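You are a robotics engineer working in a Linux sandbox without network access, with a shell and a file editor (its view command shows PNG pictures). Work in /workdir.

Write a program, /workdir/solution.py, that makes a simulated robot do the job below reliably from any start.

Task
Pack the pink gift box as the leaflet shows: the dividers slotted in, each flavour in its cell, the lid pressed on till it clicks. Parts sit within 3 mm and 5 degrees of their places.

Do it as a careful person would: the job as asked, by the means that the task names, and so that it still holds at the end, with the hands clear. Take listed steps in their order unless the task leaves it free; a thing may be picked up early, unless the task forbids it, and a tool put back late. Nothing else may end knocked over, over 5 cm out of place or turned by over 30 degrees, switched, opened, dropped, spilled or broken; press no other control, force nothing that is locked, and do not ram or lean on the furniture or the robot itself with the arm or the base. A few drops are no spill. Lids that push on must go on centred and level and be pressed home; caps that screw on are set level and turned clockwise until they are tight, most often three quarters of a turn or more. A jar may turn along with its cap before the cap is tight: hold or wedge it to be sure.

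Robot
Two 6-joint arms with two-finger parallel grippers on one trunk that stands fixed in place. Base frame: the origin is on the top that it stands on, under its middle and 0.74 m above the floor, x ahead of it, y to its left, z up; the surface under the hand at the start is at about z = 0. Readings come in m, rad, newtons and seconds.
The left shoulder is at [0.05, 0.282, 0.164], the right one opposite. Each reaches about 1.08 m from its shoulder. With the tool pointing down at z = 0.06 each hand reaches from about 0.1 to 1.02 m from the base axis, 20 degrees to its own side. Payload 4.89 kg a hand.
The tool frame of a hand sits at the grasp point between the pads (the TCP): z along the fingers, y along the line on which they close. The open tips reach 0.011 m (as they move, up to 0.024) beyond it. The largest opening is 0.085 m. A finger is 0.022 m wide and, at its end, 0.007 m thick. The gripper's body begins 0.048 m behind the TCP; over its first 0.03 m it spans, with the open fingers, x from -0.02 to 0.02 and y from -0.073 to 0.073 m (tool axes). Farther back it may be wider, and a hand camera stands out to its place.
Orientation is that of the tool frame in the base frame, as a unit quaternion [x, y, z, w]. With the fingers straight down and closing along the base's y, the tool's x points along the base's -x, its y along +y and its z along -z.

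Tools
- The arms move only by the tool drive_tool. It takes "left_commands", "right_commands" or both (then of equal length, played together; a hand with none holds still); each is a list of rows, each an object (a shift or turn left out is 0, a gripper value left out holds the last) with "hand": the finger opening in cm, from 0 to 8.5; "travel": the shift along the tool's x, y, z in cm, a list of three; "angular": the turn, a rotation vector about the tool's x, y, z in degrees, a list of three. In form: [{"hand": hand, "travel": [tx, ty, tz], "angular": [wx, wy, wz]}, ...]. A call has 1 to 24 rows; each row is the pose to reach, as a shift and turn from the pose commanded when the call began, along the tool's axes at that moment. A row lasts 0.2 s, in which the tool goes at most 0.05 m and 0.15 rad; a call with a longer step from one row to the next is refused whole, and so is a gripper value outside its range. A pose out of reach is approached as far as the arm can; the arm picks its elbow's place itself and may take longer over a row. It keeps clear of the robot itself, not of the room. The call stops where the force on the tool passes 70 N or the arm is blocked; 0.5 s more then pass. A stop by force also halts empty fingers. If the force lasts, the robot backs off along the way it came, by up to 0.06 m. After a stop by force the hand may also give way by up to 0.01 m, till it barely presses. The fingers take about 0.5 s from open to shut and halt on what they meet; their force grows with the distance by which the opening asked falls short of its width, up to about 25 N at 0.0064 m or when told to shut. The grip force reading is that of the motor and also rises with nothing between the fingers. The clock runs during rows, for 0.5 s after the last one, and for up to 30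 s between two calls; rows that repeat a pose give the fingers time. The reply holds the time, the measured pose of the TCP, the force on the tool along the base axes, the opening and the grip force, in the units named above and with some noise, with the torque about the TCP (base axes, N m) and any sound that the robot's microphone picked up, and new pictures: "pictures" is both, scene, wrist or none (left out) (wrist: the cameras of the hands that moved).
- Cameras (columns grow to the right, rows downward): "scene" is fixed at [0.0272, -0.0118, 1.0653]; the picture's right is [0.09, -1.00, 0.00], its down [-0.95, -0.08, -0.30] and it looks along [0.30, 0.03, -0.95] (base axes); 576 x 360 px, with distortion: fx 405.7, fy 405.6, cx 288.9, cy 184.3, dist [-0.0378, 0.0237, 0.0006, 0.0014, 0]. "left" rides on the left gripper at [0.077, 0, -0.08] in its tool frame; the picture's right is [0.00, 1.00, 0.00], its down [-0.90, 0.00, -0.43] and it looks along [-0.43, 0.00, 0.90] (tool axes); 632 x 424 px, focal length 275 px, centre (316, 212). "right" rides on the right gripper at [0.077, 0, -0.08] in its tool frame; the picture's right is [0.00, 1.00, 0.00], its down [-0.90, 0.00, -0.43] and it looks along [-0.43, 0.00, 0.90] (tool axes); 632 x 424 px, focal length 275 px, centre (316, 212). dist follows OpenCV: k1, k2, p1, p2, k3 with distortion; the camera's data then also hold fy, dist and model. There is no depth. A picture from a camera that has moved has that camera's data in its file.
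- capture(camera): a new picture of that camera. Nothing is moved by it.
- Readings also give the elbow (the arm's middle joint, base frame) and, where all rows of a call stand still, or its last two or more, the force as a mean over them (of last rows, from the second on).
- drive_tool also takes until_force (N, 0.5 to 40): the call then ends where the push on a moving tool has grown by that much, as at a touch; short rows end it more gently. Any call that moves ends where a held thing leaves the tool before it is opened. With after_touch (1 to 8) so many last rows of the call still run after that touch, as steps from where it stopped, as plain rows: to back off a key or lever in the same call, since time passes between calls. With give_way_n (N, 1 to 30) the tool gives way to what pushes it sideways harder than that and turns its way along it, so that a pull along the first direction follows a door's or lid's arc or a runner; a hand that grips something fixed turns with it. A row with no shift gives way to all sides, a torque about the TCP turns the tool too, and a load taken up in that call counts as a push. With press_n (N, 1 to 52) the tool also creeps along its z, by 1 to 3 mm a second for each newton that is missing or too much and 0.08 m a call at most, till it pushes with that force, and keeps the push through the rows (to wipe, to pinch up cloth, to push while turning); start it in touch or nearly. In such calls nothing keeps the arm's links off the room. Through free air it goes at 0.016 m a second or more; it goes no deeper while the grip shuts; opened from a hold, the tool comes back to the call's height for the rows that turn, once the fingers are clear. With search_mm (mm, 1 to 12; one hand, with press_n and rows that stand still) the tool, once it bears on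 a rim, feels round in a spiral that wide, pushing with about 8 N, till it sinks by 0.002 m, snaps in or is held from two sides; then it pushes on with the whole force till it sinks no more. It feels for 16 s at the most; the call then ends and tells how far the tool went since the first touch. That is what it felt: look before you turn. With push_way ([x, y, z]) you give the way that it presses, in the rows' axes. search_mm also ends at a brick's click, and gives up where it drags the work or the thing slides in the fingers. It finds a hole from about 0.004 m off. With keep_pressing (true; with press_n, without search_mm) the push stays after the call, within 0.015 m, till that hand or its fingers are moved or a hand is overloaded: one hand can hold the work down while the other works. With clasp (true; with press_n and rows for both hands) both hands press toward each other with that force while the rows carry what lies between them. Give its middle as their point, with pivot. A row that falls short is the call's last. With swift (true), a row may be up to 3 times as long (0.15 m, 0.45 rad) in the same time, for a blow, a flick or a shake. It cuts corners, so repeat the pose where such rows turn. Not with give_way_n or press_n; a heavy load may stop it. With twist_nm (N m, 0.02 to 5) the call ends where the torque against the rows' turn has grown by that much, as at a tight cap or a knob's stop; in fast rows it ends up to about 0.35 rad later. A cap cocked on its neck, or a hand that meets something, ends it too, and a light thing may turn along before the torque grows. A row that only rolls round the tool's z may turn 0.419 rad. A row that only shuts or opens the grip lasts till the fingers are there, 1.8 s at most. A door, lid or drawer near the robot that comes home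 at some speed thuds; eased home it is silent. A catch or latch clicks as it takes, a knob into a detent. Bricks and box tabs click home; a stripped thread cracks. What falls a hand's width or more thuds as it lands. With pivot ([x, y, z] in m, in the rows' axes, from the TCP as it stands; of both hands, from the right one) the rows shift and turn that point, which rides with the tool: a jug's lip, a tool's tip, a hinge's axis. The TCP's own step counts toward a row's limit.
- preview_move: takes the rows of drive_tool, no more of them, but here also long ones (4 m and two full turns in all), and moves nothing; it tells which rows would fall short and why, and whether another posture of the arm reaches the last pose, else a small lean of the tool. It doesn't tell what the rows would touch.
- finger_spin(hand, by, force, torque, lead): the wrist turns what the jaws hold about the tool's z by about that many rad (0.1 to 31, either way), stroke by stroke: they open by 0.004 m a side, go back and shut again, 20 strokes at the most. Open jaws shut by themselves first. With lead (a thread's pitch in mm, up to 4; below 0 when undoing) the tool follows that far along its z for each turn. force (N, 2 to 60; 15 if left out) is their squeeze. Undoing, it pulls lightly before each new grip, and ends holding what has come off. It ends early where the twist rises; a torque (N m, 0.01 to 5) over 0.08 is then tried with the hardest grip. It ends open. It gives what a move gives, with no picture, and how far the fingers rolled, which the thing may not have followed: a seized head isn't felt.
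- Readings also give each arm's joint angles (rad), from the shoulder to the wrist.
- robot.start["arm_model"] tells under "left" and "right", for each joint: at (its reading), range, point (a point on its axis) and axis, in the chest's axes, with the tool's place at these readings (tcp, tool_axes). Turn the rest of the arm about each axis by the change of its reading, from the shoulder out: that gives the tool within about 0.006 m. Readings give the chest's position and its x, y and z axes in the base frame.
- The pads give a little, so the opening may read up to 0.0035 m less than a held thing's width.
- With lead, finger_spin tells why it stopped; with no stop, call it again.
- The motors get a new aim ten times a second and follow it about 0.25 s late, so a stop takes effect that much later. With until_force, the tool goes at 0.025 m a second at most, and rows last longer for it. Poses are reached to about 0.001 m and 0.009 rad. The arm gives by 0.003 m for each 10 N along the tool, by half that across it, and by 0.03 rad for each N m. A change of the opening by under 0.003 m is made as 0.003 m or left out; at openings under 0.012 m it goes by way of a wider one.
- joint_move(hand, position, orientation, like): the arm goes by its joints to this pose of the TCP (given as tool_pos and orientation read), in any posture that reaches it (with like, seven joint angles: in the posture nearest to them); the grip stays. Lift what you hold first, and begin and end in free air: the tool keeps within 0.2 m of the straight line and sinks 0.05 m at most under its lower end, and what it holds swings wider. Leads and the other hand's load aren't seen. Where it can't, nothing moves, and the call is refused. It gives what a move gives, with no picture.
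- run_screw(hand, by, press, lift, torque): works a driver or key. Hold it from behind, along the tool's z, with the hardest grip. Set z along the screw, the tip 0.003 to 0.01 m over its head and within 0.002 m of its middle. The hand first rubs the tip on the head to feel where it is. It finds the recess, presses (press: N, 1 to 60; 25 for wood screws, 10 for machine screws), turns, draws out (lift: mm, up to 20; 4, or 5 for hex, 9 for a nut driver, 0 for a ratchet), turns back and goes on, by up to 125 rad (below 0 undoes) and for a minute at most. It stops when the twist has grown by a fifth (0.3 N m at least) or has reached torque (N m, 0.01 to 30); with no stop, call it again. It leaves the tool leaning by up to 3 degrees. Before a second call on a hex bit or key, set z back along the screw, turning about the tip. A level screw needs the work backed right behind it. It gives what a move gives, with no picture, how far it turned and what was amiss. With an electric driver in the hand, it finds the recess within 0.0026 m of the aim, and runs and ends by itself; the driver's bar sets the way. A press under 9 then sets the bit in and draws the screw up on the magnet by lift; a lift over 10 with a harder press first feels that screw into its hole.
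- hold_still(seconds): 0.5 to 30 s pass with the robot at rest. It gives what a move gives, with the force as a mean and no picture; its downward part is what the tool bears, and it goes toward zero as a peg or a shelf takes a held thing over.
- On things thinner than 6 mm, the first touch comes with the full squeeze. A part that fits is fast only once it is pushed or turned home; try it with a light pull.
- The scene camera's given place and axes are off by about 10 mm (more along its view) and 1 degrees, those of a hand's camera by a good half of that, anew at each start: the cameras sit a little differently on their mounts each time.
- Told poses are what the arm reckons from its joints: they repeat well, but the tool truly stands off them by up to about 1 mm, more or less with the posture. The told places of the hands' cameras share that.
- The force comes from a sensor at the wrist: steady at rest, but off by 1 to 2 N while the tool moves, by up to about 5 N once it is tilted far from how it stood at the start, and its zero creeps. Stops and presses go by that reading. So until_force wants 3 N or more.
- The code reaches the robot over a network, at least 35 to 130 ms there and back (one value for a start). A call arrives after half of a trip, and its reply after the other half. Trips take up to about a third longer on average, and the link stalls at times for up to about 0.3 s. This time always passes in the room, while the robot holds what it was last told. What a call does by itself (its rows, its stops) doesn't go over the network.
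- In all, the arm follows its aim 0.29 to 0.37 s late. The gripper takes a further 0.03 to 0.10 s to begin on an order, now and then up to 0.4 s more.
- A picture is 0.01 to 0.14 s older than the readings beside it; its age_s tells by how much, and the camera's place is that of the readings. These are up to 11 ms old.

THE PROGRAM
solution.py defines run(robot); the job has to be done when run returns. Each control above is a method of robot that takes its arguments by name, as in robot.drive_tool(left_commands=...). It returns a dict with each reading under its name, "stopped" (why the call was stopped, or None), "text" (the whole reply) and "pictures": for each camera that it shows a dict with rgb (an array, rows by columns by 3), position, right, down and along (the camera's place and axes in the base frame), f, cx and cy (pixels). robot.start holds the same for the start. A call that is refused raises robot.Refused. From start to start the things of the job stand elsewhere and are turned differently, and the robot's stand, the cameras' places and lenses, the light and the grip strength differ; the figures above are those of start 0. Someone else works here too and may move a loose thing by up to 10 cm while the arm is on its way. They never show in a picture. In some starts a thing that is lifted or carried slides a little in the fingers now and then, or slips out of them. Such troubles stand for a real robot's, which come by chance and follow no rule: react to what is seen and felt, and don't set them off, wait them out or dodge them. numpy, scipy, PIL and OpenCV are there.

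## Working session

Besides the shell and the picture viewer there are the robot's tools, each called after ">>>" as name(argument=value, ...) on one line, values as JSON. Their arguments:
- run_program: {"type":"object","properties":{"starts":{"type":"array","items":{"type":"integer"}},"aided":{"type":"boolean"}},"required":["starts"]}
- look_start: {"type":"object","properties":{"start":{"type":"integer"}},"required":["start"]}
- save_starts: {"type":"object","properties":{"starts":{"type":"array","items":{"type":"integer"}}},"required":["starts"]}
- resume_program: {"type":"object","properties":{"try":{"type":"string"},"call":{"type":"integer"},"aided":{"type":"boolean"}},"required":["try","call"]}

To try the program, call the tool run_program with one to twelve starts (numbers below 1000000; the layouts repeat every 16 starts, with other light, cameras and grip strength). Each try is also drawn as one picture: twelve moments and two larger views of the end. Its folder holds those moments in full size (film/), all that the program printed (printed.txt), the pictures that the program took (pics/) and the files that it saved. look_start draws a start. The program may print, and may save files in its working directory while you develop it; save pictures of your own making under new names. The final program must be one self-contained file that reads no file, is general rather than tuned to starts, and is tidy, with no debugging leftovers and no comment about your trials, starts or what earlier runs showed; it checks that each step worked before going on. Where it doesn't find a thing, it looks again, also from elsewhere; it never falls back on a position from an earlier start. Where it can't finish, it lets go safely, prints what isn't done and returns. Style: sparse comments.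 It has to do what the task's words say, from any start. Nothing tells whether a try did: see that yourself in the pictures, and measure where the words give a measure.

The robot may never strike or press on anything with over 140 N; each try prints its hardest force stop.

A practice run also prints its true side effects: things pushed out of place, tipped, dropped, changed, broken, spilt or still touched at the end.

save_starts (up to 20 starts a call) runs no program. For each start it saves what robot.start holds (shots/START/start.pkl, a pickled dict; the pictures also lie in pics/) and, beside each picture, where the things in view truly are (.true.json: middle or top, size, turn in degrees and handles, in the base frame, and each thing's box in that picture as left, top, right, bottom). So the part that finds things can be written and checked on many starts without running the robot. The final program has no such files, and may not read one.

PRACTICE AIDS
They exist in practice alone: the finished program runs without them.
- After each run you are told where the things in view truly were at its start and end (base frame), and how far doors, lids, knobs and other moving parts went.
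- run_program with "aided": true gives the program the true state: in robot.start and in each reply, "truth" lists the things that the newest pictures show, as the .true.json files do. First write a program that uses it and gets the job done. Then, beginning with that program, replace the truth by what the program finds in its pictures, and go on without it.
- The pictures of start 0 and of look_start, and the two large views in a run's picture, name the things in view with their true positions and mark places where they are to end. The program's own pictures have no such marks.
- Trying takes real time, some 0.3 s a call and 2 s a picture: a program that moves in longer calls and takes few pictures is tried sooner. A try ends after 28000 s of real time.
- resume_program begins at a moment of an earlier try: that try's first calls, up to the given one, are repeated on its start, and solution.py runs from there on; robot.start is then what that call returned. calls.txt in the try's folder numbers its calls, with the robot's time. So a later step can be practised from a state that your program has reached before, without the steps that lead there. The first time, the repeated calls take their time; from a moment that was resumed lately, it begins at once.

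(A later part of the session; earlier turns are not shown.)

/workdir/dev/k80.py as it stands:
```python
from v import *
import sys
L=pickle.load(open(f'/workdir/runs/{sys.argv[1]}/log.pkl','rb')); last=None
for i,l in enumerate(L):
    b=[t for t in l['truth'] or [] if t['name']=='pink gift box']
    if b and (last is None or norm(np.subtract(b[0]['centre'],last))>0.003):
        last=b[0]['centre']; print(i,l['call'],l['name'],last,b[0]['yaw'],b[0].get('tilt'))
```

>>> run_program(starts=[9,13,15,3,5,11], aided=true)

```text
start 9: the program ran to its end; ended at 468 s after 281 calls; force stops 0; side effects: none; picture: runs/037_start9/film.png
truly, at the start (base frame, m): pink gift box middle [0.244, -0.001, 0.023], turned 54.0 degrees; long white divider middle [0.302, -0.145, 0.02], turned 167.0 degrees; long white divider middle [0.437, -0.127, 0.02], turned -59.0 degrees; pandan filled cracker middle [0.242, 0.271, 0.039], turned -86.0 degrees; vanilla filled cracker middle [0.3, 0.275, 0.039], turned -86.0 degrees; chocolate filled cracker middle [0.184, 0.267, 0.039], turned -86.0 degrees; pandan filled cracker middle [0.249, 0.175, 0.039], turned -86.0 degrees; vanilla filled cracker middle [0.307, 0.179, 0.039], turned -86.0 degrees; chocolate filled cracker middle [0.191, 0.171, 0.039], turned -86.0 degrees; clear gift box lid middle [0.519, -0.323, 0.032], turned -2.0 degrees; gift box leaflet middle [0.601, 0.011, 0.133], turned -89.0 degrees; divider rack middle [0.275, -0.245, 0.01], turned -90.0 degrees; drink middle [0.395, -0.465, 0.02], turned -90.0 degrees
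truly, at the end (base frame, m): pink gift box middle [0.245, 0.001, 0.023], turned 53.0 degrees; short teal divider middle [0.246, 0.002, 0.024], turned 143.0 degrees; long white divider middle [0.231, 0.013, 0.024], turned 53.0 degrees; long white divider middle [0.261, -0.009, 0.024], turned -127.0 degrees; pandan filled cracker middle [0.242, 0.271, 0.039], turned -86.0 degrees; vanilla filled cracker middle [0.3, 0.275, 0.039], turned -86.0 degrees; chocolate filled cracker middle [0.184, 0.267, 0.039], turned -86.0 degrees; pandan filled cracker middle [0.249, 0.175, 0.039], turned -86.0 degrees; vanilla filled cracker middle [0.307, 0.179, 0.039], turned -86.0 degrees; chocolate filled cracker middle [0.191, 0.171, 0.039], turned -86.0 degrees; clear gift box lid middle [0.519, -0.323, 0.032], turned -2.0 degrees; snack box tuck flap middle [0.379, -0.74, 0.248], turned to 0.0 degrees (shut 90.0, open 0.0); snack box left lid wing middle [0.379, -0.615, 0.146], turned to 0.0 degrees (shut 90.0, open 0.0); snack box lid middle [0.379, -0.74, 0.143], turned to 0.0 degrees (shut 90.0, open 0.0); snack box right lid wing middle [0.379, -0.865, 0.146], turned to 0.0 degrees (shut 90.0, open 0.0); snack box left wall top middle [0.305, -0.636, 0.071], turned to 90.0 degrees (shut 90.0, open 0.0)
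truly, parts that move: snack box tuck flap turns from 90 (shut) to 0 (open) degrees: 0 at the start, 0 to 0 on the way, 0 at the end; snack box left lid wing turns from 90 (shut) to 0 (open) degrees: 0 at the start, 0 to 0 on the way, 0 at the end; snack box lid turns from 90 (shut) to 0 (open) degrees: 0 at the start, 0 to 0 on the way, 0 at the end; snack box back wall turns from 90 (shut) to 0 (open) degrees: 90 at the start, 90 to 90 on the way, 90 at the end; snack box left outer wall turns from 90 (shut) to 0 (open) degrees: 89.6 at the start, 89.6 to 89.6 on the way, 89.6 at the end; snack box right lid wing turns from 90 (shut) to 0 (open) degrees: 0 at the start, 0 to 0 on the way, 0 at the end; snack box left wall top turns from 90 (shut) to 0 (open) degrees: 90 at the start, 90 to 90 on the way, 90 at the end
[52/276] [53/279] box 1.0 [0.99 2.08] -0.02
seated white 1.06 [-0.61 -0.07  0.18] [-0.06 -0.13 -0.34]
END cpu 74 real 653

start 13: the program ran to its end; ended at 392 s after 243 calls; force stops 0; side effects: none; picture: runs/037_start13/film.png
truly, at the start (base frame, m): pink gift box middle [0.136, -0.061, 0.023], turned -95.0 degrees; short teal divider middle [0.157, -0.269, 0.025], turned 25.0 degrees; long white divider middle [0.369, -0.135, 0.02], turned 156.0 degrees; long white divider middle [0.386, -0.021, 0.02], turned -130.0 degrees; pandan filled cracker middle [0.268, 0.208, 0.039], turned -97.0 degrees; vanilla filled cracker middle [0.326, 0.201, 0.039], turned -97.0 degrees; chocolate filled cracker middle [0.211, 0.215, 0.039], turned -97.0 degrees; pandan filled cracker middle [0.257, 0.113, 0.039], turned -97.0 degrees; vanilla filled cracker middle [0.314, 0.106, 0.039], turned -97.0 degrees; chocolate filled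 cracker middle [0.199, 0.12, 0.039], turned -97.0 degrees; clear gift box lid middle [0.425, -0.277, 0.032], turned -98.0 degrees; gift box leaflet middle [0.615, -0.103, 0.133], turned -89.0 degrees; drink middle [0.395, -0.515, 0.02], turned -90.0 degrees; divider rack middle [0.251, -0.292, 0.01], turned -75.0 degrees
truly, at the end (base frame, m): pink gift box middle [0.137, -0.06, 0.023], turned -94.0 degrees; short teal divider middle [0.137, -0.06, 0.024], turned -4.0 degrees; long white divider middle [0.118, -0.059, 0.024], turned 86.0 degrees; long white divider middle [0.155, -0.061, 0.024], turned -94.0 degrees; pandan filled cracker middle [0.268, 0.208, 0.039], turned -97.0 degrees; vanilla filled cracker middle [0.326, 0.201, 0.039], turned -97.0 degrees; chocolate filled cracker middle [0.211, 0.215, 0.039], turned -97.0 degrees; pandan filled cracker middle [0.257, 0.113, 0.039], turned -97.0 degrees; vanilla filled cracker middle [0.314, 0.106, 0.039], turned -97.0 degrees; chocolate filled cracker middle [0.199, 0.12, 0.039], turned -97.0 degrees; clear gift box lid middle [0.425, -0.277, 0.032], turned -98.0 degrees; snack box tuck flap middle [0.379, -0.79, 0.248], turned to 0.0 degrees (shut 90.0, open 0.0); snack box left lid wing middle [0.379, -0.665, 0.146], turned to 0.0 degrees (shut 90.0, open 0.0); snack box lid middle [0.379, -0.79, 0.143], turned to 0.0 degrees (shut 90.0, open 0.0); snack box right lid wing middle [0.379, -0.915, 0.146], turned to 0.0 degrees (shut 90.0, open 0.0); snack box left wall top middle [0.305, -0.686, 0.071], turned to 90.0 degrees (shut 90.0, open 0.0)
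truly, parts that move: snack box right wall top turns from 90 (shut) to 0 (open) degrees: 90 at the start, 90 to 90 on the way, 90 at the end; snack box left lid wing turns from 90 (shut) to 0 (open) degrees: 0 at the start, 0 to 0 on the way, 0 at the end; snack box tuck flap turns from 90 (shut) to 0 (open) degrees: 0 at the start, 0 to 0 on the way, 0 at the end; snack box lid turns from 90 (shut) to 0 (open) degrees: 0 at the start, 0 to 0 on the way, 0 at the end; snack box right lid wing turns from 90 (shut) to 0 (open) degrees: 0 at the start, 0 to 0 on the way, 0 at the end; snack box left wall top turns from 90 (shut) to 0 (open) degrees: 90 at the start, 90 to 90 on the way, 90 at the end
[46/235] [47/238] box 0.99 [-0.02 -0.1 ] 0.04
seated white 1.06 [-0.57  0.05 -0.48] [-0.03  0.16  0.32]
END cpu 62 real 551

start 15: the program ran to its end; ended at 643 s after 411 calls; force stops 0; side effects: none; picture: runs/037_start15/film.png
truly, at the start (base frame, m): pink gift box middle [0.281, 0.006, 0.023], turned 83.0 degrees; short teal divider middle [0.141, -0.057, 0.02], turned 4.0 degrees; long white divider middle [0.075, -0.236, 0.02], turned -61.0 degrees; pandan filled cracker middle [0.303, 0.278, 0.039], turned -55.0 degrees; vanilla filled cracker middle [0.351, 0.311, 0.039], turned -55.0 degrees; chocolate filled cracker middle [0.255, 0.245, 0.039], turned -55.0 degrees; pandan filled cracker middle [0.358, 0.199, 0.039], turned -55.0 degrees; vanilla filled cracker middle [0.405, 0.232, 0.039], turned -55.0 degrees; chocolate filled cracker middle [0.31, 0.166, 0.039], turned -55.0 degrees; clear gift box lid middle [0.393, -0.189, 0.032], turned -93.0 degrees; gift box leaflet middle [0.574, 0.03, 0.133], turned -90.0 degrees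; divider rack middle [0.239, -0.212, 0.01], turned -88.0 degrees; cracker rack middle [0.33, 0.239, 0.012], turned -55.0 degrees
truly, at the end (base frame, m): pink gift box middle [0.501, 0.323, 0.023], turned 32.0 degrees; short teal divider middle [0.501, 0.323, 0.024], turned -58.0 degrees; long white divider middle [0.491, 0.339, 0.024], turned -148.0 degrees; long white divider middle [0.511, 0.307, 0.024], turned -148.0 degrees; pandan filled cracker middle [0.303, 0.278, 0.039], turned -55.0 degrees; vanilla filled cracker middle [0.351, 0.311, 0.039], turned -55.0 degrees; chocolate filled cracker middle [0.255, 0.245, 0.039], turned -55.0 degrees; pandan filled cracker middle [0.358, 0.199, 0.039], turned -55.0 degrees; vanilla filled cracker middle [0.405, 0.232, 0.039], turned -55.0 degrees; chocolate filled cracker middle [0.31, 0.166, 0.039], turned -55.0 degrees; clear gift box lid middle [0.393, -0.189, 0.032], turned -93.0 degrees; snack box tuck flap middle [0.329, -0.69, 0.248], turned to 0.0 degrees (shut 90.0, open 0.0); snack box lid middle [0.329, -0.69, 0.143], turned to 0.0 degrees (shut 90.0, open 0.0); snack box left lid wing middle [0.329, -0.565, 0.146], turned to 0.0 degrees (shut 90.0, open 0.0); snack box right lid wing middle [0.329, -0.815, 0.146], turned to 0.0 degrees (shut 90.0, open 0.0); snack box back wall middle [0.329, -0.69, 0.036], turned to 90.0 degrees (shut 90.0, open 0.0)
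truly, parts that move: snack box right lid wing turns from 90 (shut) to 0 (open) degrees: 0 at the start, 0 to 0 on the way, 0 at the end; snack box right wall top turns from 90 (shut) to 0 (open) degrees: 90 at the start, 90 to 90 on the way, 90 at the end; snack box left outer wall turns from 90 (shut) to 0 (open) degrees: 89.6 at the start, 89.6 to 89.6 on the way, 89.6 at the end; snack box right inner wall turns from 90 (shut) to 0 (open) degrees: 90 at the start, 90 to 90 on the way, 90 at the end; snack box left lid wing turns from 90 (shut) to 0 (open) degrees: 0 at the start, 0 to 0 on the way, 0 at the end; snack box tuck flap turns from 90 (shut) to 0 (open) degrees: 0 at the start, 0 to 0 on the way, 0 at the end; snack box lid turns from 90 (shut) to 0 (open) degrees: 0 at the start, 0 to 0 on the way, 0 at the end; snack box back wall turns from 90 (shut) to 0 (open) degrees: 90 at the start, 90 to 90 on the way, 90 at the end
[79/403] [80/406] box 0.97 [ 0.17 -0.16] 0.18
seated white 1.05 [ 0.72 -0.05 -0.06] [-0.09  0.11  0.09]
END cpu 85 real 915

start 3: the program ran to its end; ended at 362 s after 232 calls; force stops 0; side effects: none; picture: runs/037_start3/film.png
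truly, at the start (base frame, m): pink gift box middle [0.282, 0.068, 0.023], turned 5.0 degrees; short teal divider middle [0.364, -0.072, 0.02], turned 151.0 degrees; long white divider middle [0.095, 0.086, 0.02], turned -75.0 degrees; long white divider middle [0.043, -0.18, 0.02], turned -58.0 degrees; pandan filled cracker middle [0.295, 0.31, 0.039], turned -94.0 degrees; vanilla filled cracker middle [0.353, 0.306, 0.039], turned -94.0 degrees; chocolate filled cracker middle [0.237, 0.315, 0.039], turned -94.0 degrees; pandan filled cracker middle [0.288, 0.215, 0.039], turned -94.0 degrees; vanilla filled cracker middle [0.346, 0.211, 0.039], turned -94.0 degrees; chocolate filled cracker middle [0.23, 0.219, 0.039], turned -94.0 degrees; clear gift box lid middle [0.452, -0.279, 0.032], turned -169.0 degrees; gift box leaflet middle [0.574, 0.03, 0.133], turned -90.0 degrees; cracker rack middle [0.291, 0.263, 0.012], turned -94.0 degrees
truly, at the end (base frame, m): pink gift box middle [0.284, 0.068, 0.023], turned 3.0 degrees; short teal divider middle [0.284, 0.068, 0.024], turned 93.0 degrees; long white divider middle [0.283, 0.087, 0.024], turned 3.0 degrees; long white divider middle [0.285, 0.05, 0.024], turned 3.0 degrees; pandan filled cracker middle [0.295, 0.31, 0.039], turned -94.0 degrees; vanilla filled cracker middle [0.353, 0.306, 0.039], turned -94.0 degrees; chocolate filled cracker middle [0.237, 0.315, 0.039], turned -94.0 degrees; pandan filled cracker middle [0.288, 0.215, 0.039], turned -94.0 degrees; vanilla filled cracker middle [0.346, 0.211, 0.039], turned -94.0 degrees; chocolate filled cracker middle [0.23, 0.219, 0.039], turned -94.0 degrees; clear gift box lid middle [0.452, -0.279, 0.032], turned -169.0 degrees; snack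 box tuck flap middle [0.329, -0.69, 0.248], turned to 0.0 degrees (shut 90.0, open 0.0); snack box lid middle [0.329, -0.69, 0.143], turned to 0.0 degrees (shut 90.0, open 0.0); snack box left lid wing middle [0.329, -0.565, 0.146], turned to 0.0 degrees (shut 90.0, open 0.0); snack box right lid wing middle [0.329, -0.815, 0.146], turned to 0.0 degrees (shut 90.0, open 0.0); snack box back wall middle [0.329, -0.69, 0.036], turned to 90.0 degrees (shut 90.0, open 0.0)
truly, parts that move: snack box tuck flap turns from 90 (shut) to 0 (open) degrees: 0 at the start, 0 to 0 on the way, 0 at the end; snack box lid turns from 90 (shut) to 0 (open) degrees: 0 at the start, 0 to 0 on the way, 0 at the end; snack box left lid wing turns from 90 (shut) to 0 (open) degrees: 0 at the start, 0 to 0 on the way, 0 at the end; snack box right lid wing turns from 90 (shut) to 0 (open) degrees: 0 at the start, 0 to 0 on the way, 0 at the end; snack box back wall turns from 90 (shut) to 0 (open) degrees: 90 at the start, 90 to 90 on the way, 90 at the end
[44/226] [45/229] box 0.99 [-0.16 -0.12] -0.05
seated white 1.06 [-0.61 -0.05  0.04] [-0.09 -0.14  0.15]
END cpu 56 real 498

start 5: the program ran to its end; ended at 410 s after 253 calls; force stops 0; side effects: none; picture: runs/037_start5/film.png
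truly, at the start (base frame, m): pink gift box middle [0.41, 0.016, 0.023], turned 117.0 degrees; short teal divider middle [0.182, 0.037, 0.02], turned 27.0 degrees; long white divider middle [0.286, -0.235, 0.028], turned -95.0 degrees; long white divider middle [0.098, -0.095, 0.02], turned 103.0 degrees; pandan filled cracker middle [0.217, 0.284, 0.039], turned -97.0 degrees; vanilla filled cracker middle [0.274, 0.277, 0.039], turned -97.0 degrees; chocolate filled cracker middle [0.159, 0.291, 0.039], turned -97.0 degrees; pandan filled cracker middle [0.205, 0.189, 0.039], turned -97.0 degrees; vanilla filled cracker middle [0.263, 0.182, 0.039], turned -97.0 degrees; chocolate filled cracker middle [0.148, 0.196, 0.039], turned -97.0 degrees; clear gift box lid middle [0.436, -0.219, 0.032], turned -92.0 degrees; gift box leaflet middle [0.616, 0.068, 0.133], turned -90.0 degrees; divider rack middle [0.286, -0.235, 0.01], turned -95.0 degrees; drink middle [0.395, -0.415, 0.02], turned -90.0 degrees
truly, at the end (base frame, m): pink gift box middle [0.412, 0.017, 0.023], turned 117.0 degrees; short teal divider middle [0.412, 0.017, 0.024], turned 27.0 degrees; long white divider middle [0.428, 0.026, 0.024], turned 117.0 degrees; long white divider middle [0.395, 0.009, 0.024], turned 117.0 degrees; pandan filled cracker middle [0.217, 0.284, 0.039], turned -97.0 degrees; vanilla filled cracker middle [0.274, 0.277, 0.039], turned -97.0 degrees; chocolate filled cracker middle [0.159, 0.291, 0.039], turned -97.0 degrees; pandan filled cracker middle [0.205, 0.189, 0.039], turned -97.0 degrees; vanilla filled cracker middle [0.263, 0.182, 0.039], turned -97.0 degrees; chocolate filled cracker middle [0.148, 0.196, 0.039], turned -97.0 degrees; clear gift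 box lid middle [0.436, -0.219, 0.032], turned -92.0 degrees; snack box tuck flap middle [0.379, -0.69, 0.248], turned to 0.0 degrees (shut 90.0, open 0.0); snack box lid middle [0.379, -0.69, 0.143], turned to 0.0 degrees (shut 90.0, open 0.0); snack box left lid wing middle [0.379, -0.565, 0.146], turned to 0.0 degrees (shut 90.0, open 0.0); snack box right lid wing middle [0.379, -0.815, 0.146], turned to 0.0 degrees (shut 90.0, open 0.0); snack box left wall top middle [0.305, -0.586, 0.071], turned to 90.0 degrees (shut 90.0, open 0.0)
truly, parts that move: snack box lid turns from 90 (shut) to 0 (open) degrees: 0 at the start, 0 to 0 on the way, 0 at the end; snack box left lid wing turns from 90 (shut) to 0 (open) degrees: 0 at the start, 0 to 0 on the way, 0 at the end; snack box left wall top turns from 90 (shut) to 0 (open) degrees: 90 at the start, 90 to 90 on the way, 90 at the end; snack box back wall turns from 90 (shut) to 0 (open) degrees: 90 at the start, 90 to 90 on the way, 90 at the end; snack box left outer wall turns from 90 (shut) to 0 (open) degrees: 89.6 at the start, 89.6 to 89.6 on the way, 89.6 at the end; snack box tuck flap turns from 90 (shut) to 0 (open) degrees: 0 at the start, 0 to 0 on the way, 0 at the end; snack box right lid wing turns from 90 (shut) to 0 (open) degrees: 0 at the start, 0 to 0 on the way, 0 at the end
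[47/248] [48/251] box 0.99 [0.53 0.77] 0.49
seated white 1.06 [0.21 0.06 0.1 ] [ 0.03  0.1  -0.4 ]
END cpu 60 real 593

start 11: the program ran to its end; ended at 317 s after 200 calls; force stops 0; side effects: none; picture: runs/037_start11/film.png
truly, at the start (base frame, m): pink gift box middle [0.369, 0.019, 0.023], turned 173.0 degrees; short teal divider middle [0.193, -0.057, 0.02], turned 83.0 degrees; long white divider middle [0.425, -0.124, 0.02], turned 157.0 degrees; long white divider middle [0.094, -0.145, 0.02], turned -100.0 degrees; pandan filled cracker middle [0.299, 0.281, 0.039], turned -69.0 degrees; vanilla filled cracker middle [0.353, 0.301, 0.039], turned -69.0 degrees; chocolate filled cracker middle [0.245, 0.26, 0.039], turned -69.0 degrees; pandan filled cracker middle [0.333, 0.191, 0.039], turned -69.0 degrees; vanilla filled cracker middle [0.387, 0.211, 0.039], turned -69.0 degrees; chocolate filled cracker middle [0.279, 0.17, 0.039], turned -69.0 degrees; clear gift box lid middle [0.512, -0.34, 0.032], turned -11.0 degrees; gift box leaflet middle [0.62, -0.033, 0.133], turned -89.0 degrees; cracker rack middle [0.316, 0.236, 0.012], turned -69.0 degrees; divider rack middle [0.275, -0.245, 0.01], turned -90.0 degrees; drink middle [0.395, -0.465, 0.02], turned -90.0 degrees
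truly, at the end (base frame, m): pink gift box middle [0.367, 0.019, 0.023], turned 173.0 degrees; short teal divider middle [0.367, 0.019, 0.024], turned 83.0 degrees; long white divider middle [0.365, 0.0, 0.024], turned 174.0 degrees; long white divider middle [0.369, 0.037, 0.024], turned 173.0 degrees; pandan filled cracker middle [0.299, 0.281, 0.039], turned -69.0 degrees; vanilla filled cracker middle [0.353, 0.301, 0.039], turned -69.0 degrees; chocolate filled cracker middle [0.245, 0.26, 0.039], turned -69.0 degrees; pandan filled cracker middle [0.333, 0.191, 0.039], turned -69.0 degrees; vanilla filled cracker middle [0.387, 0.211, 0.039], turned -69.0 degrees; chocolate filled cracker middle [0.279, 0.17, 0.039], turned -69.0 degrees; clear gift box lid middle [0.512, -0.34, 0.032], turned -11.0 degrees; snack box tuck flap middle [0.379, -0.74, 0.248], turned to 0.0 degrees (shut 90.0, open 0.0); snack box left lid wing middle [0.379, -0.615, 0.146], turned to 0.0 degrees (shut 90.0, open 0.0); snack box lid middle [0.379, -0.74, 0.143], turned to 0.0 degrees (shut 90.0, open 0.0); snack box right lid wing middle [0.379, -0.865, 0.146], turned to 0.0 degrees (shut 90.0, open 0.0); snack box left wall top middle [0.305, -0.636, 0.071], turned to 90.0 degrees (shut 90.0, open 0.0)
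truly, parts that move: snack box left lid wing turns from 90 (shut) to 0 (open) degrees: 0 at the start, 0 to 0 on the way, 0 at the end; snack box tuck flap turns from 90 (shut) to 0 (open) degrees: 0 at the start, 0 to 0 on the way, 0 at the end; snack box lid turns from 90 (shut) to 0 (open) degrees: 0 at the start, 0 to 0 on the way, 0 at the end; snack box right lid wing turns from 90 (shut) to 0 (open) degrees: 0 at the start, 0 to 0 on the way, 0 at the end; snack box left wall top turns from 90 (shut) to 0 (open) degrees: 90 at the start, 90 to 90 on the way, 90 at the end
[39/194] [40/197] box 0.94 [-0.62  0.16] 0.06
seated white 1.03 [ 1.13 -0.13  0.05] [ 0.04 -0.07 -0.19]
END cpu 53 real 430
```

```bash
cd /workdir && python dev/res.py 037 2>&1 | sed 's/<[0-9/]* ODD[^>]*>//g; s/<[0-9/]* [a-z]*: DROPPED>//g' | cut -c1-900; cd dev; python k80.py 037_start15 | head -8; sed -n '/DROPPING white/,$p' ../runs/037_start15/out.txt | grep -v "^noted [lpvc]" | cut -c1-150 | head -75
```

```text
037_start11 |teal R held0.59 |whit R <23/101 DROPPING white>  R <29/137 stayed 1.0> |whit R <35/168 DROPPING white>  R <40/197 END cpu 53 real 430>
037_start13 |teal Lf |whit Lf <23/104 DROPPING white>  Lf <29/141 stayed 1.0> |whit Lf <35/172 DROPPING white>  Lf Lf <43/215 stayed 1.0> <47/238 END cpu 62 real 551>
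037_start15 |teal R |whit Lf <23/106 DROPPING white>  Lf <29/141 stayed 0.79> box0.0 <33/154 sought box 0.20367817519443607 [ 0.13 -0.1 ]> <37/166 sought box 0.26321390887206214 [0.11 0.27]> <41/178 sought box 0.1863417678576726 [ 0.11 -0.19]>  <45/191 sought box 0.4348093847980695 [0.5 0.32]> <45/191 white: the box was not found> box0.0 <51/220 sought box 0.42589189215510376 [0.49 0.31]> <55/232 sought box 0.8400348990711766 [0.5 0.32]> Lf <62/305 sought box 0.9829402797442448 [0.5 0.32]> taps23 |whit Lf Lf <70/346 DROPPING white>  Lf <76/382 stayed 1.0> <80/406 END cpu 85 real 915>
037_start3 |teal R |whit R <23/102 DROPPING white>  R <29/137 stayed 0.99> taps2 |whit R <35/171 DROPPING white>  R <41/206 stayed 1.0> <45/229 END cpu 56 real 498>
037_start5 |teal R |whit R <23/100 DROPPING white>  R <29/136 stayed 1.0> |whit R <35/167 DROPPING white>  box0.71 Re <41/203 stayed 1.0> taps2 <48/251 END cpu 60 real 593>
037_start9 |teal Lf |whit Lf <23/103 STOP stopped in row 4 (left hand): the held thing left the tool; the c> <23/103 white: it slipped out of the fingers> Lfe <31/145 DROPPING white>  R <37/184 stayed 0.96> taps2 |whit R <43/218 DROPPING white>  R <49/253 stayed 1.0> taps2 <53/279 END cpu 74 real 653>
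0 7 view [0.281, 0.006, 0.023] 83.0 0
29 141 lift_out [0.285, 0.009, 0.136] 84.0 4
30 145 bring [0.28, 0.006, 0.126] 83.0 6
31 148 view [0.26, -0.031, 0.231] -69.0 6
32 151 view [0.339, -0.012, 0.231] -1.0 6
33 154 view [0.293, 0.031, 0.231] 69.0 6
34 157 view [0.432, 0.273, 0.288] 22.0 13
35 160 view [0.243, 0.14, 0.288] -111.0 13
DROPPING white
white: DROPPED
[24/121] [25/124] [26/127] box 0.97 [1.87 0.67] -0.06
noted white [(0.92, [0.271, 0.007, 0.032], ''), (0.84, [0.284, -0.214, 0.02], ''), (0.5, [0.459, 0.014, 0.001], ''), (0.48, [0.638, -0.576, 0.005], 'l
plan white left 2.65 0.0 0.0318 [270.67   7.12  32.21]
[27/132] [28/135] close 0.89 [ 0.6  -0.45 -1.45] [-0.82  0.31  0.1 ] [271.36   7.55  30.79]
gripped 0.01 24.2 [-1.35  0.7   1.4 ]
[29/141] stayed 0.79
[30/145] held 1.0 [-0.11  0.46  3.19] [-0.    0.03 -0.08]
box 0.0 [-0.02  0.  ] 0.0
[31/148] [32/151] [33/154] sought box 0.20367817519443607 [ 0.13 -0.1 ]
[34/157] [35/160] [36/163] [37/166] sought box 0.26321390887206214 [0.11 0.27]
[38/169] [39/172] [40/175] [41/178] sought box 0.1863417678576726 [ 0.11 -0.19]
[42/181]   ODD 183 drive_tool [('heard', 'thud')]
[43/185] [44/188] [45/191] sought box 0.4348093847980695 [0.5  0.32]
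white: the box was not found
[46/205] [47/208] [48/211] box 0.0 [0. 0.] 0.0
[49/214] [50/217] [51/220] sought box 0.42589189215510376 [0.49 0.31]
[52/223] [53/226] [54/229] [55/232] sought box 0.8400348990711766 [0.5  0.32]
noted white [(0.94, [0.402, 0.019, 0.001], ''), (0.84, [0.283, -0.208, 0.016], ''), (0.5, [0.335, -0.148, 0.006], 'lying'), (0.5, [0.459, 0.014, 0.001
plan white left 2.65 0.0 0.0318 [401.83  18.66   0.58]
[56/237] [57/240] close 0.97 [ 0.43  0.62 -0.25] [-0.27  0.21 -0.22] [401.2   19.1    0.33]
gripped 0.01 24.9 [-0.07  0.08  0.72]
[58/249] held 0.97 [-0.6   0.44  1.6 ] [-0.    0.05 -0.12]
box 0.97 [-0.15  0.38] -0.11
[59/251] held 0.97 [-0.21  0.18  0.71] [0.   0.01 0.11]
box 0.99 [-0.06  0.27] 0.01
   in 38.0 [-0.03  0.17 39.35] [ 0.   -0.34  0.05] [-0.8   0.31  3.12] False
   in 34.3 [ 1.16 -0.36 39.66] [-0.05 -0.09 -0.06] [-0.3  0.3  0.2] False
   in 34.7 [-0.52  0.27 39.6 ] [-0.08 -0.2   0.16] [0.  0.4 0.9] False
   in 34.6 [-0.98  0.42 39.31] [0.07 0.36 0.16] [-0.4  0.2  0. ] False
   in 34.3 [ 0.18 -0.49 40.51] [ 0.03 -0.23 -0.42] [-0.5  0.6  0.7] False
   in 35.5 [ 1.1   0.8  38.24] [0.04 0.25 0.05] [-0.4  0.5  0.3] False
   in 34.3 [ 1.22 -0.57 40.6 ] [-0.08 -0.2   0.05] [0.  0.5 0.7] False
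   in 35.6 [-1.27  0.67 41.11] [0.07 0.36 0.05] [-0.1  0.1  0. ] False
   in 36.1 [-0.73 -1.21 41.14] [-0.11 -0.31  0.16] [0.2 0.2 0.3] False
   in 36.1 [ 0.32  0.55 40.11] [ 0.03 -0.23  0.16] [-0.3 -0.2  0.4] False
   in 35.1 [-0.02  0.12 40.23] [ 0.09 -0.   -0.2 ] [-0.3  0.   0.3] False
   in 35.2 [ 0.81 -0.59 40.48] [0.01 0.14 0.16] [ 0.1 -0.1  0.2] False
   in 35.5 [ 1.47  0.25 40.23] [ 0.09 -0.   -0.31] [-0.4  0.4  0.1] False
   in 35.2 [-0.99  0.19 40.52] [-0.02  0.03  0.27] [0.2 0.3 0.5] False
   in 35.5 [-1.19  0.55 40.64] [ 0.2  -0.04 -0.2 ] [-0.1  0.9  0.9] False
   in 35.6 [-0.74  0.31 40.11] [-0.49  0.04  0.27] [-0.3  0.2  0.3] False
   in 35.1 [ 0.32  0.62 40.38] [ 0.01  0.14 -0.2 ] [ 0.2 -0.1 -0.3] False
   in 35.4 [ 0.35 -0.93 41.21] [ 0.03 -0.23  0.27] [-0.4  0.4  0.4] False
   in 36.2 [-0.52  0.07 40.73] [ 0.09 -0.   -0.2 ] [0.2 0.5 0.3] False
   in 35.7 [ 2.51 -0.21 40.98] [ 0.01  0.14 -0.2 ] [-0.1 -0.3  1.1] False
   in 36.0 [-1.92 -0.13 42.31] [ 0.03 -0.23  0.05] [ 1.7  0.8 -0.1] False
[60/299] [61/302] [62/305] sought box 0.9829402797442448 [0.5  0.32]
[63/309] held 0.95 [ 0.09 -0.03 -0.07] [ 0.   -0.    0.04]
box 0.98 [-0.14 -0.05] 0.05
[64/311] held 0.98 [ 0.1  -0.12 -1.17] [ 0.    0.03 -0.01]
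box 1.0 [-0.18  0.26] -0.05
   in 37.2 [ 0.46 -0.2  38.71] [-0.18 -0.16 -0.05] [0.  0.2 0.1] False
   in 33.7 [ 1.38 -0.08 38.77] [-0.15 -0.05 -0.05] [0.4 0.3 0.1] False
   in -2.2 [-1.08  0.08  1.51] [ 0.18 -0.14  0.06] [0.3 0.3 0.7] False
[65/328] [66/331] box 0.96 [-0.86 -1.11] 0.01
seated white 1.06 [-0.33 -0.48 -0.03] [-0.07  0.03 -0.11]
== white
plan white left 2.65 0.0 0.0318 [ 282.79 -207.63   15.61]
[67/336] [68/339] close 0.89 [-3.01 -1.1  -8.33] [-1.64  6.47  0.09] [ 284.82 -209.61    7.15]
plan white left 2.65 0.0 0.0318 [ 284.82 -209.61    7.15]
[69/343] [70/346] close 0.87 [ 0.23 -0.48  0.05] [-0.76 -0.32  0.07] [ 285.29 -209.36    7.27]
gripped 0.01 25.0 [0.75 0.19 0.46]
DROPPING white
white: DROPPED
[71/362] [72/365] [73/368] box 0.95 [ 0.2  -0.13] 0.04
noted white [(0.94, [0.512, 0.308, 0.031], ''), (0.5, [0.335, -0.148, 0.006], 'lying'), (0.5, [0.459, 0.014, 0.001], ''), (0.48, [0.638, -0.576, 0.005
plan white left 2.65 0.0 0.0318 [511.99 308.22  31.23]
[74/373] [75/376] close 0.93 [-0.03  0.41  1.71] [-0.34 -0.   -0.  ] [511.66 308.46  32.95]
gripped 0.01 25.0 [ 0.03 -0.44  1.16]
[76/382] stayed 1.0
[77/387] held 1.0 [ 0.32  0.64 -0.24] [0.   0.08 0.06]
box 0.96 [-0.05 -0.04] 0.18
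[78/389] held 1.0 [-0.1  -0.23  0.46] [-0.    0.05 -0.23]
```

```bash
cd /workdir; ls; cat build.sh; wc -l src/*; cat dev/k89.py
```

```text
__pycache__
build.sh
dev
final_v1.py
final_v2.py
final_v3.py
final_v4.py
pics
runs
shots
solution.py
src
src_v2
src_v3
src_v4
start0
summ.py
#!/bin/bash
cd /workdir
if [ "$1" = final ]; then cat src/a_head.py src/b_shapes.py src/c_see.py src/c_find.py src/d_arm.py src/e_job.py | grep -v '#DBG$' > solution.py
else cat src/a_head.py src/b_shapes.py src/c_see.py src/c_find.py src/d_arm.py src/e_job.py dev/wrap.py > solution.py; fi
python -m py_compile solution.py && wc -l solution.py
   76 src/a_head.py
  106 src/b_shapes.py
  293 src/c_find.py
  226 src/c_see.py
  261 src/d_arm.py
  814 src/e_job.py
 1776 total
from v import *
for run in ('035_start15','036_start13','036_start15','036_start9','036_start10'):
    P=run_pics(run)
    for i,p in enumerate(P):
        if p.name=='lift_out' or (run,i)==('035_start15',34):
            l=p.log; j=Job.__new__(Job); j.held=l['held']; j.packed=l['packed']; j.kind=l['held'][0]; j.box=l['box']
            b=[t for t in l['truth'] if t['name']=='pink gift box'][0]
            f,q=fit(j.box_shape(),j.box,[p],ON_TABLE,(20,12,8,4,3),lambda pic:j.covers(pic,j.box)); n=len(fit.last[2])
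            print(run,i,j.kind,'box z',b['centre'][2],'tilt',b['tilt'],'match %.2f wide %.2f n %d'%(j.match_box(j.box,[p])[0],q,n),((f-j.box)[:2,3]*1000).round())
    if run[:3]=='036' and run[-2:] in('13','t9'):
        for i,p in enumerate(P):
            if p.name=='look_closely' and 28<i<62: print('   ',i,[(t['centre'],t['tilt'],t['yaw']) for t in p.log['truth'] if 'white' in t['name'] or t['name']=='pink gift box'])
```

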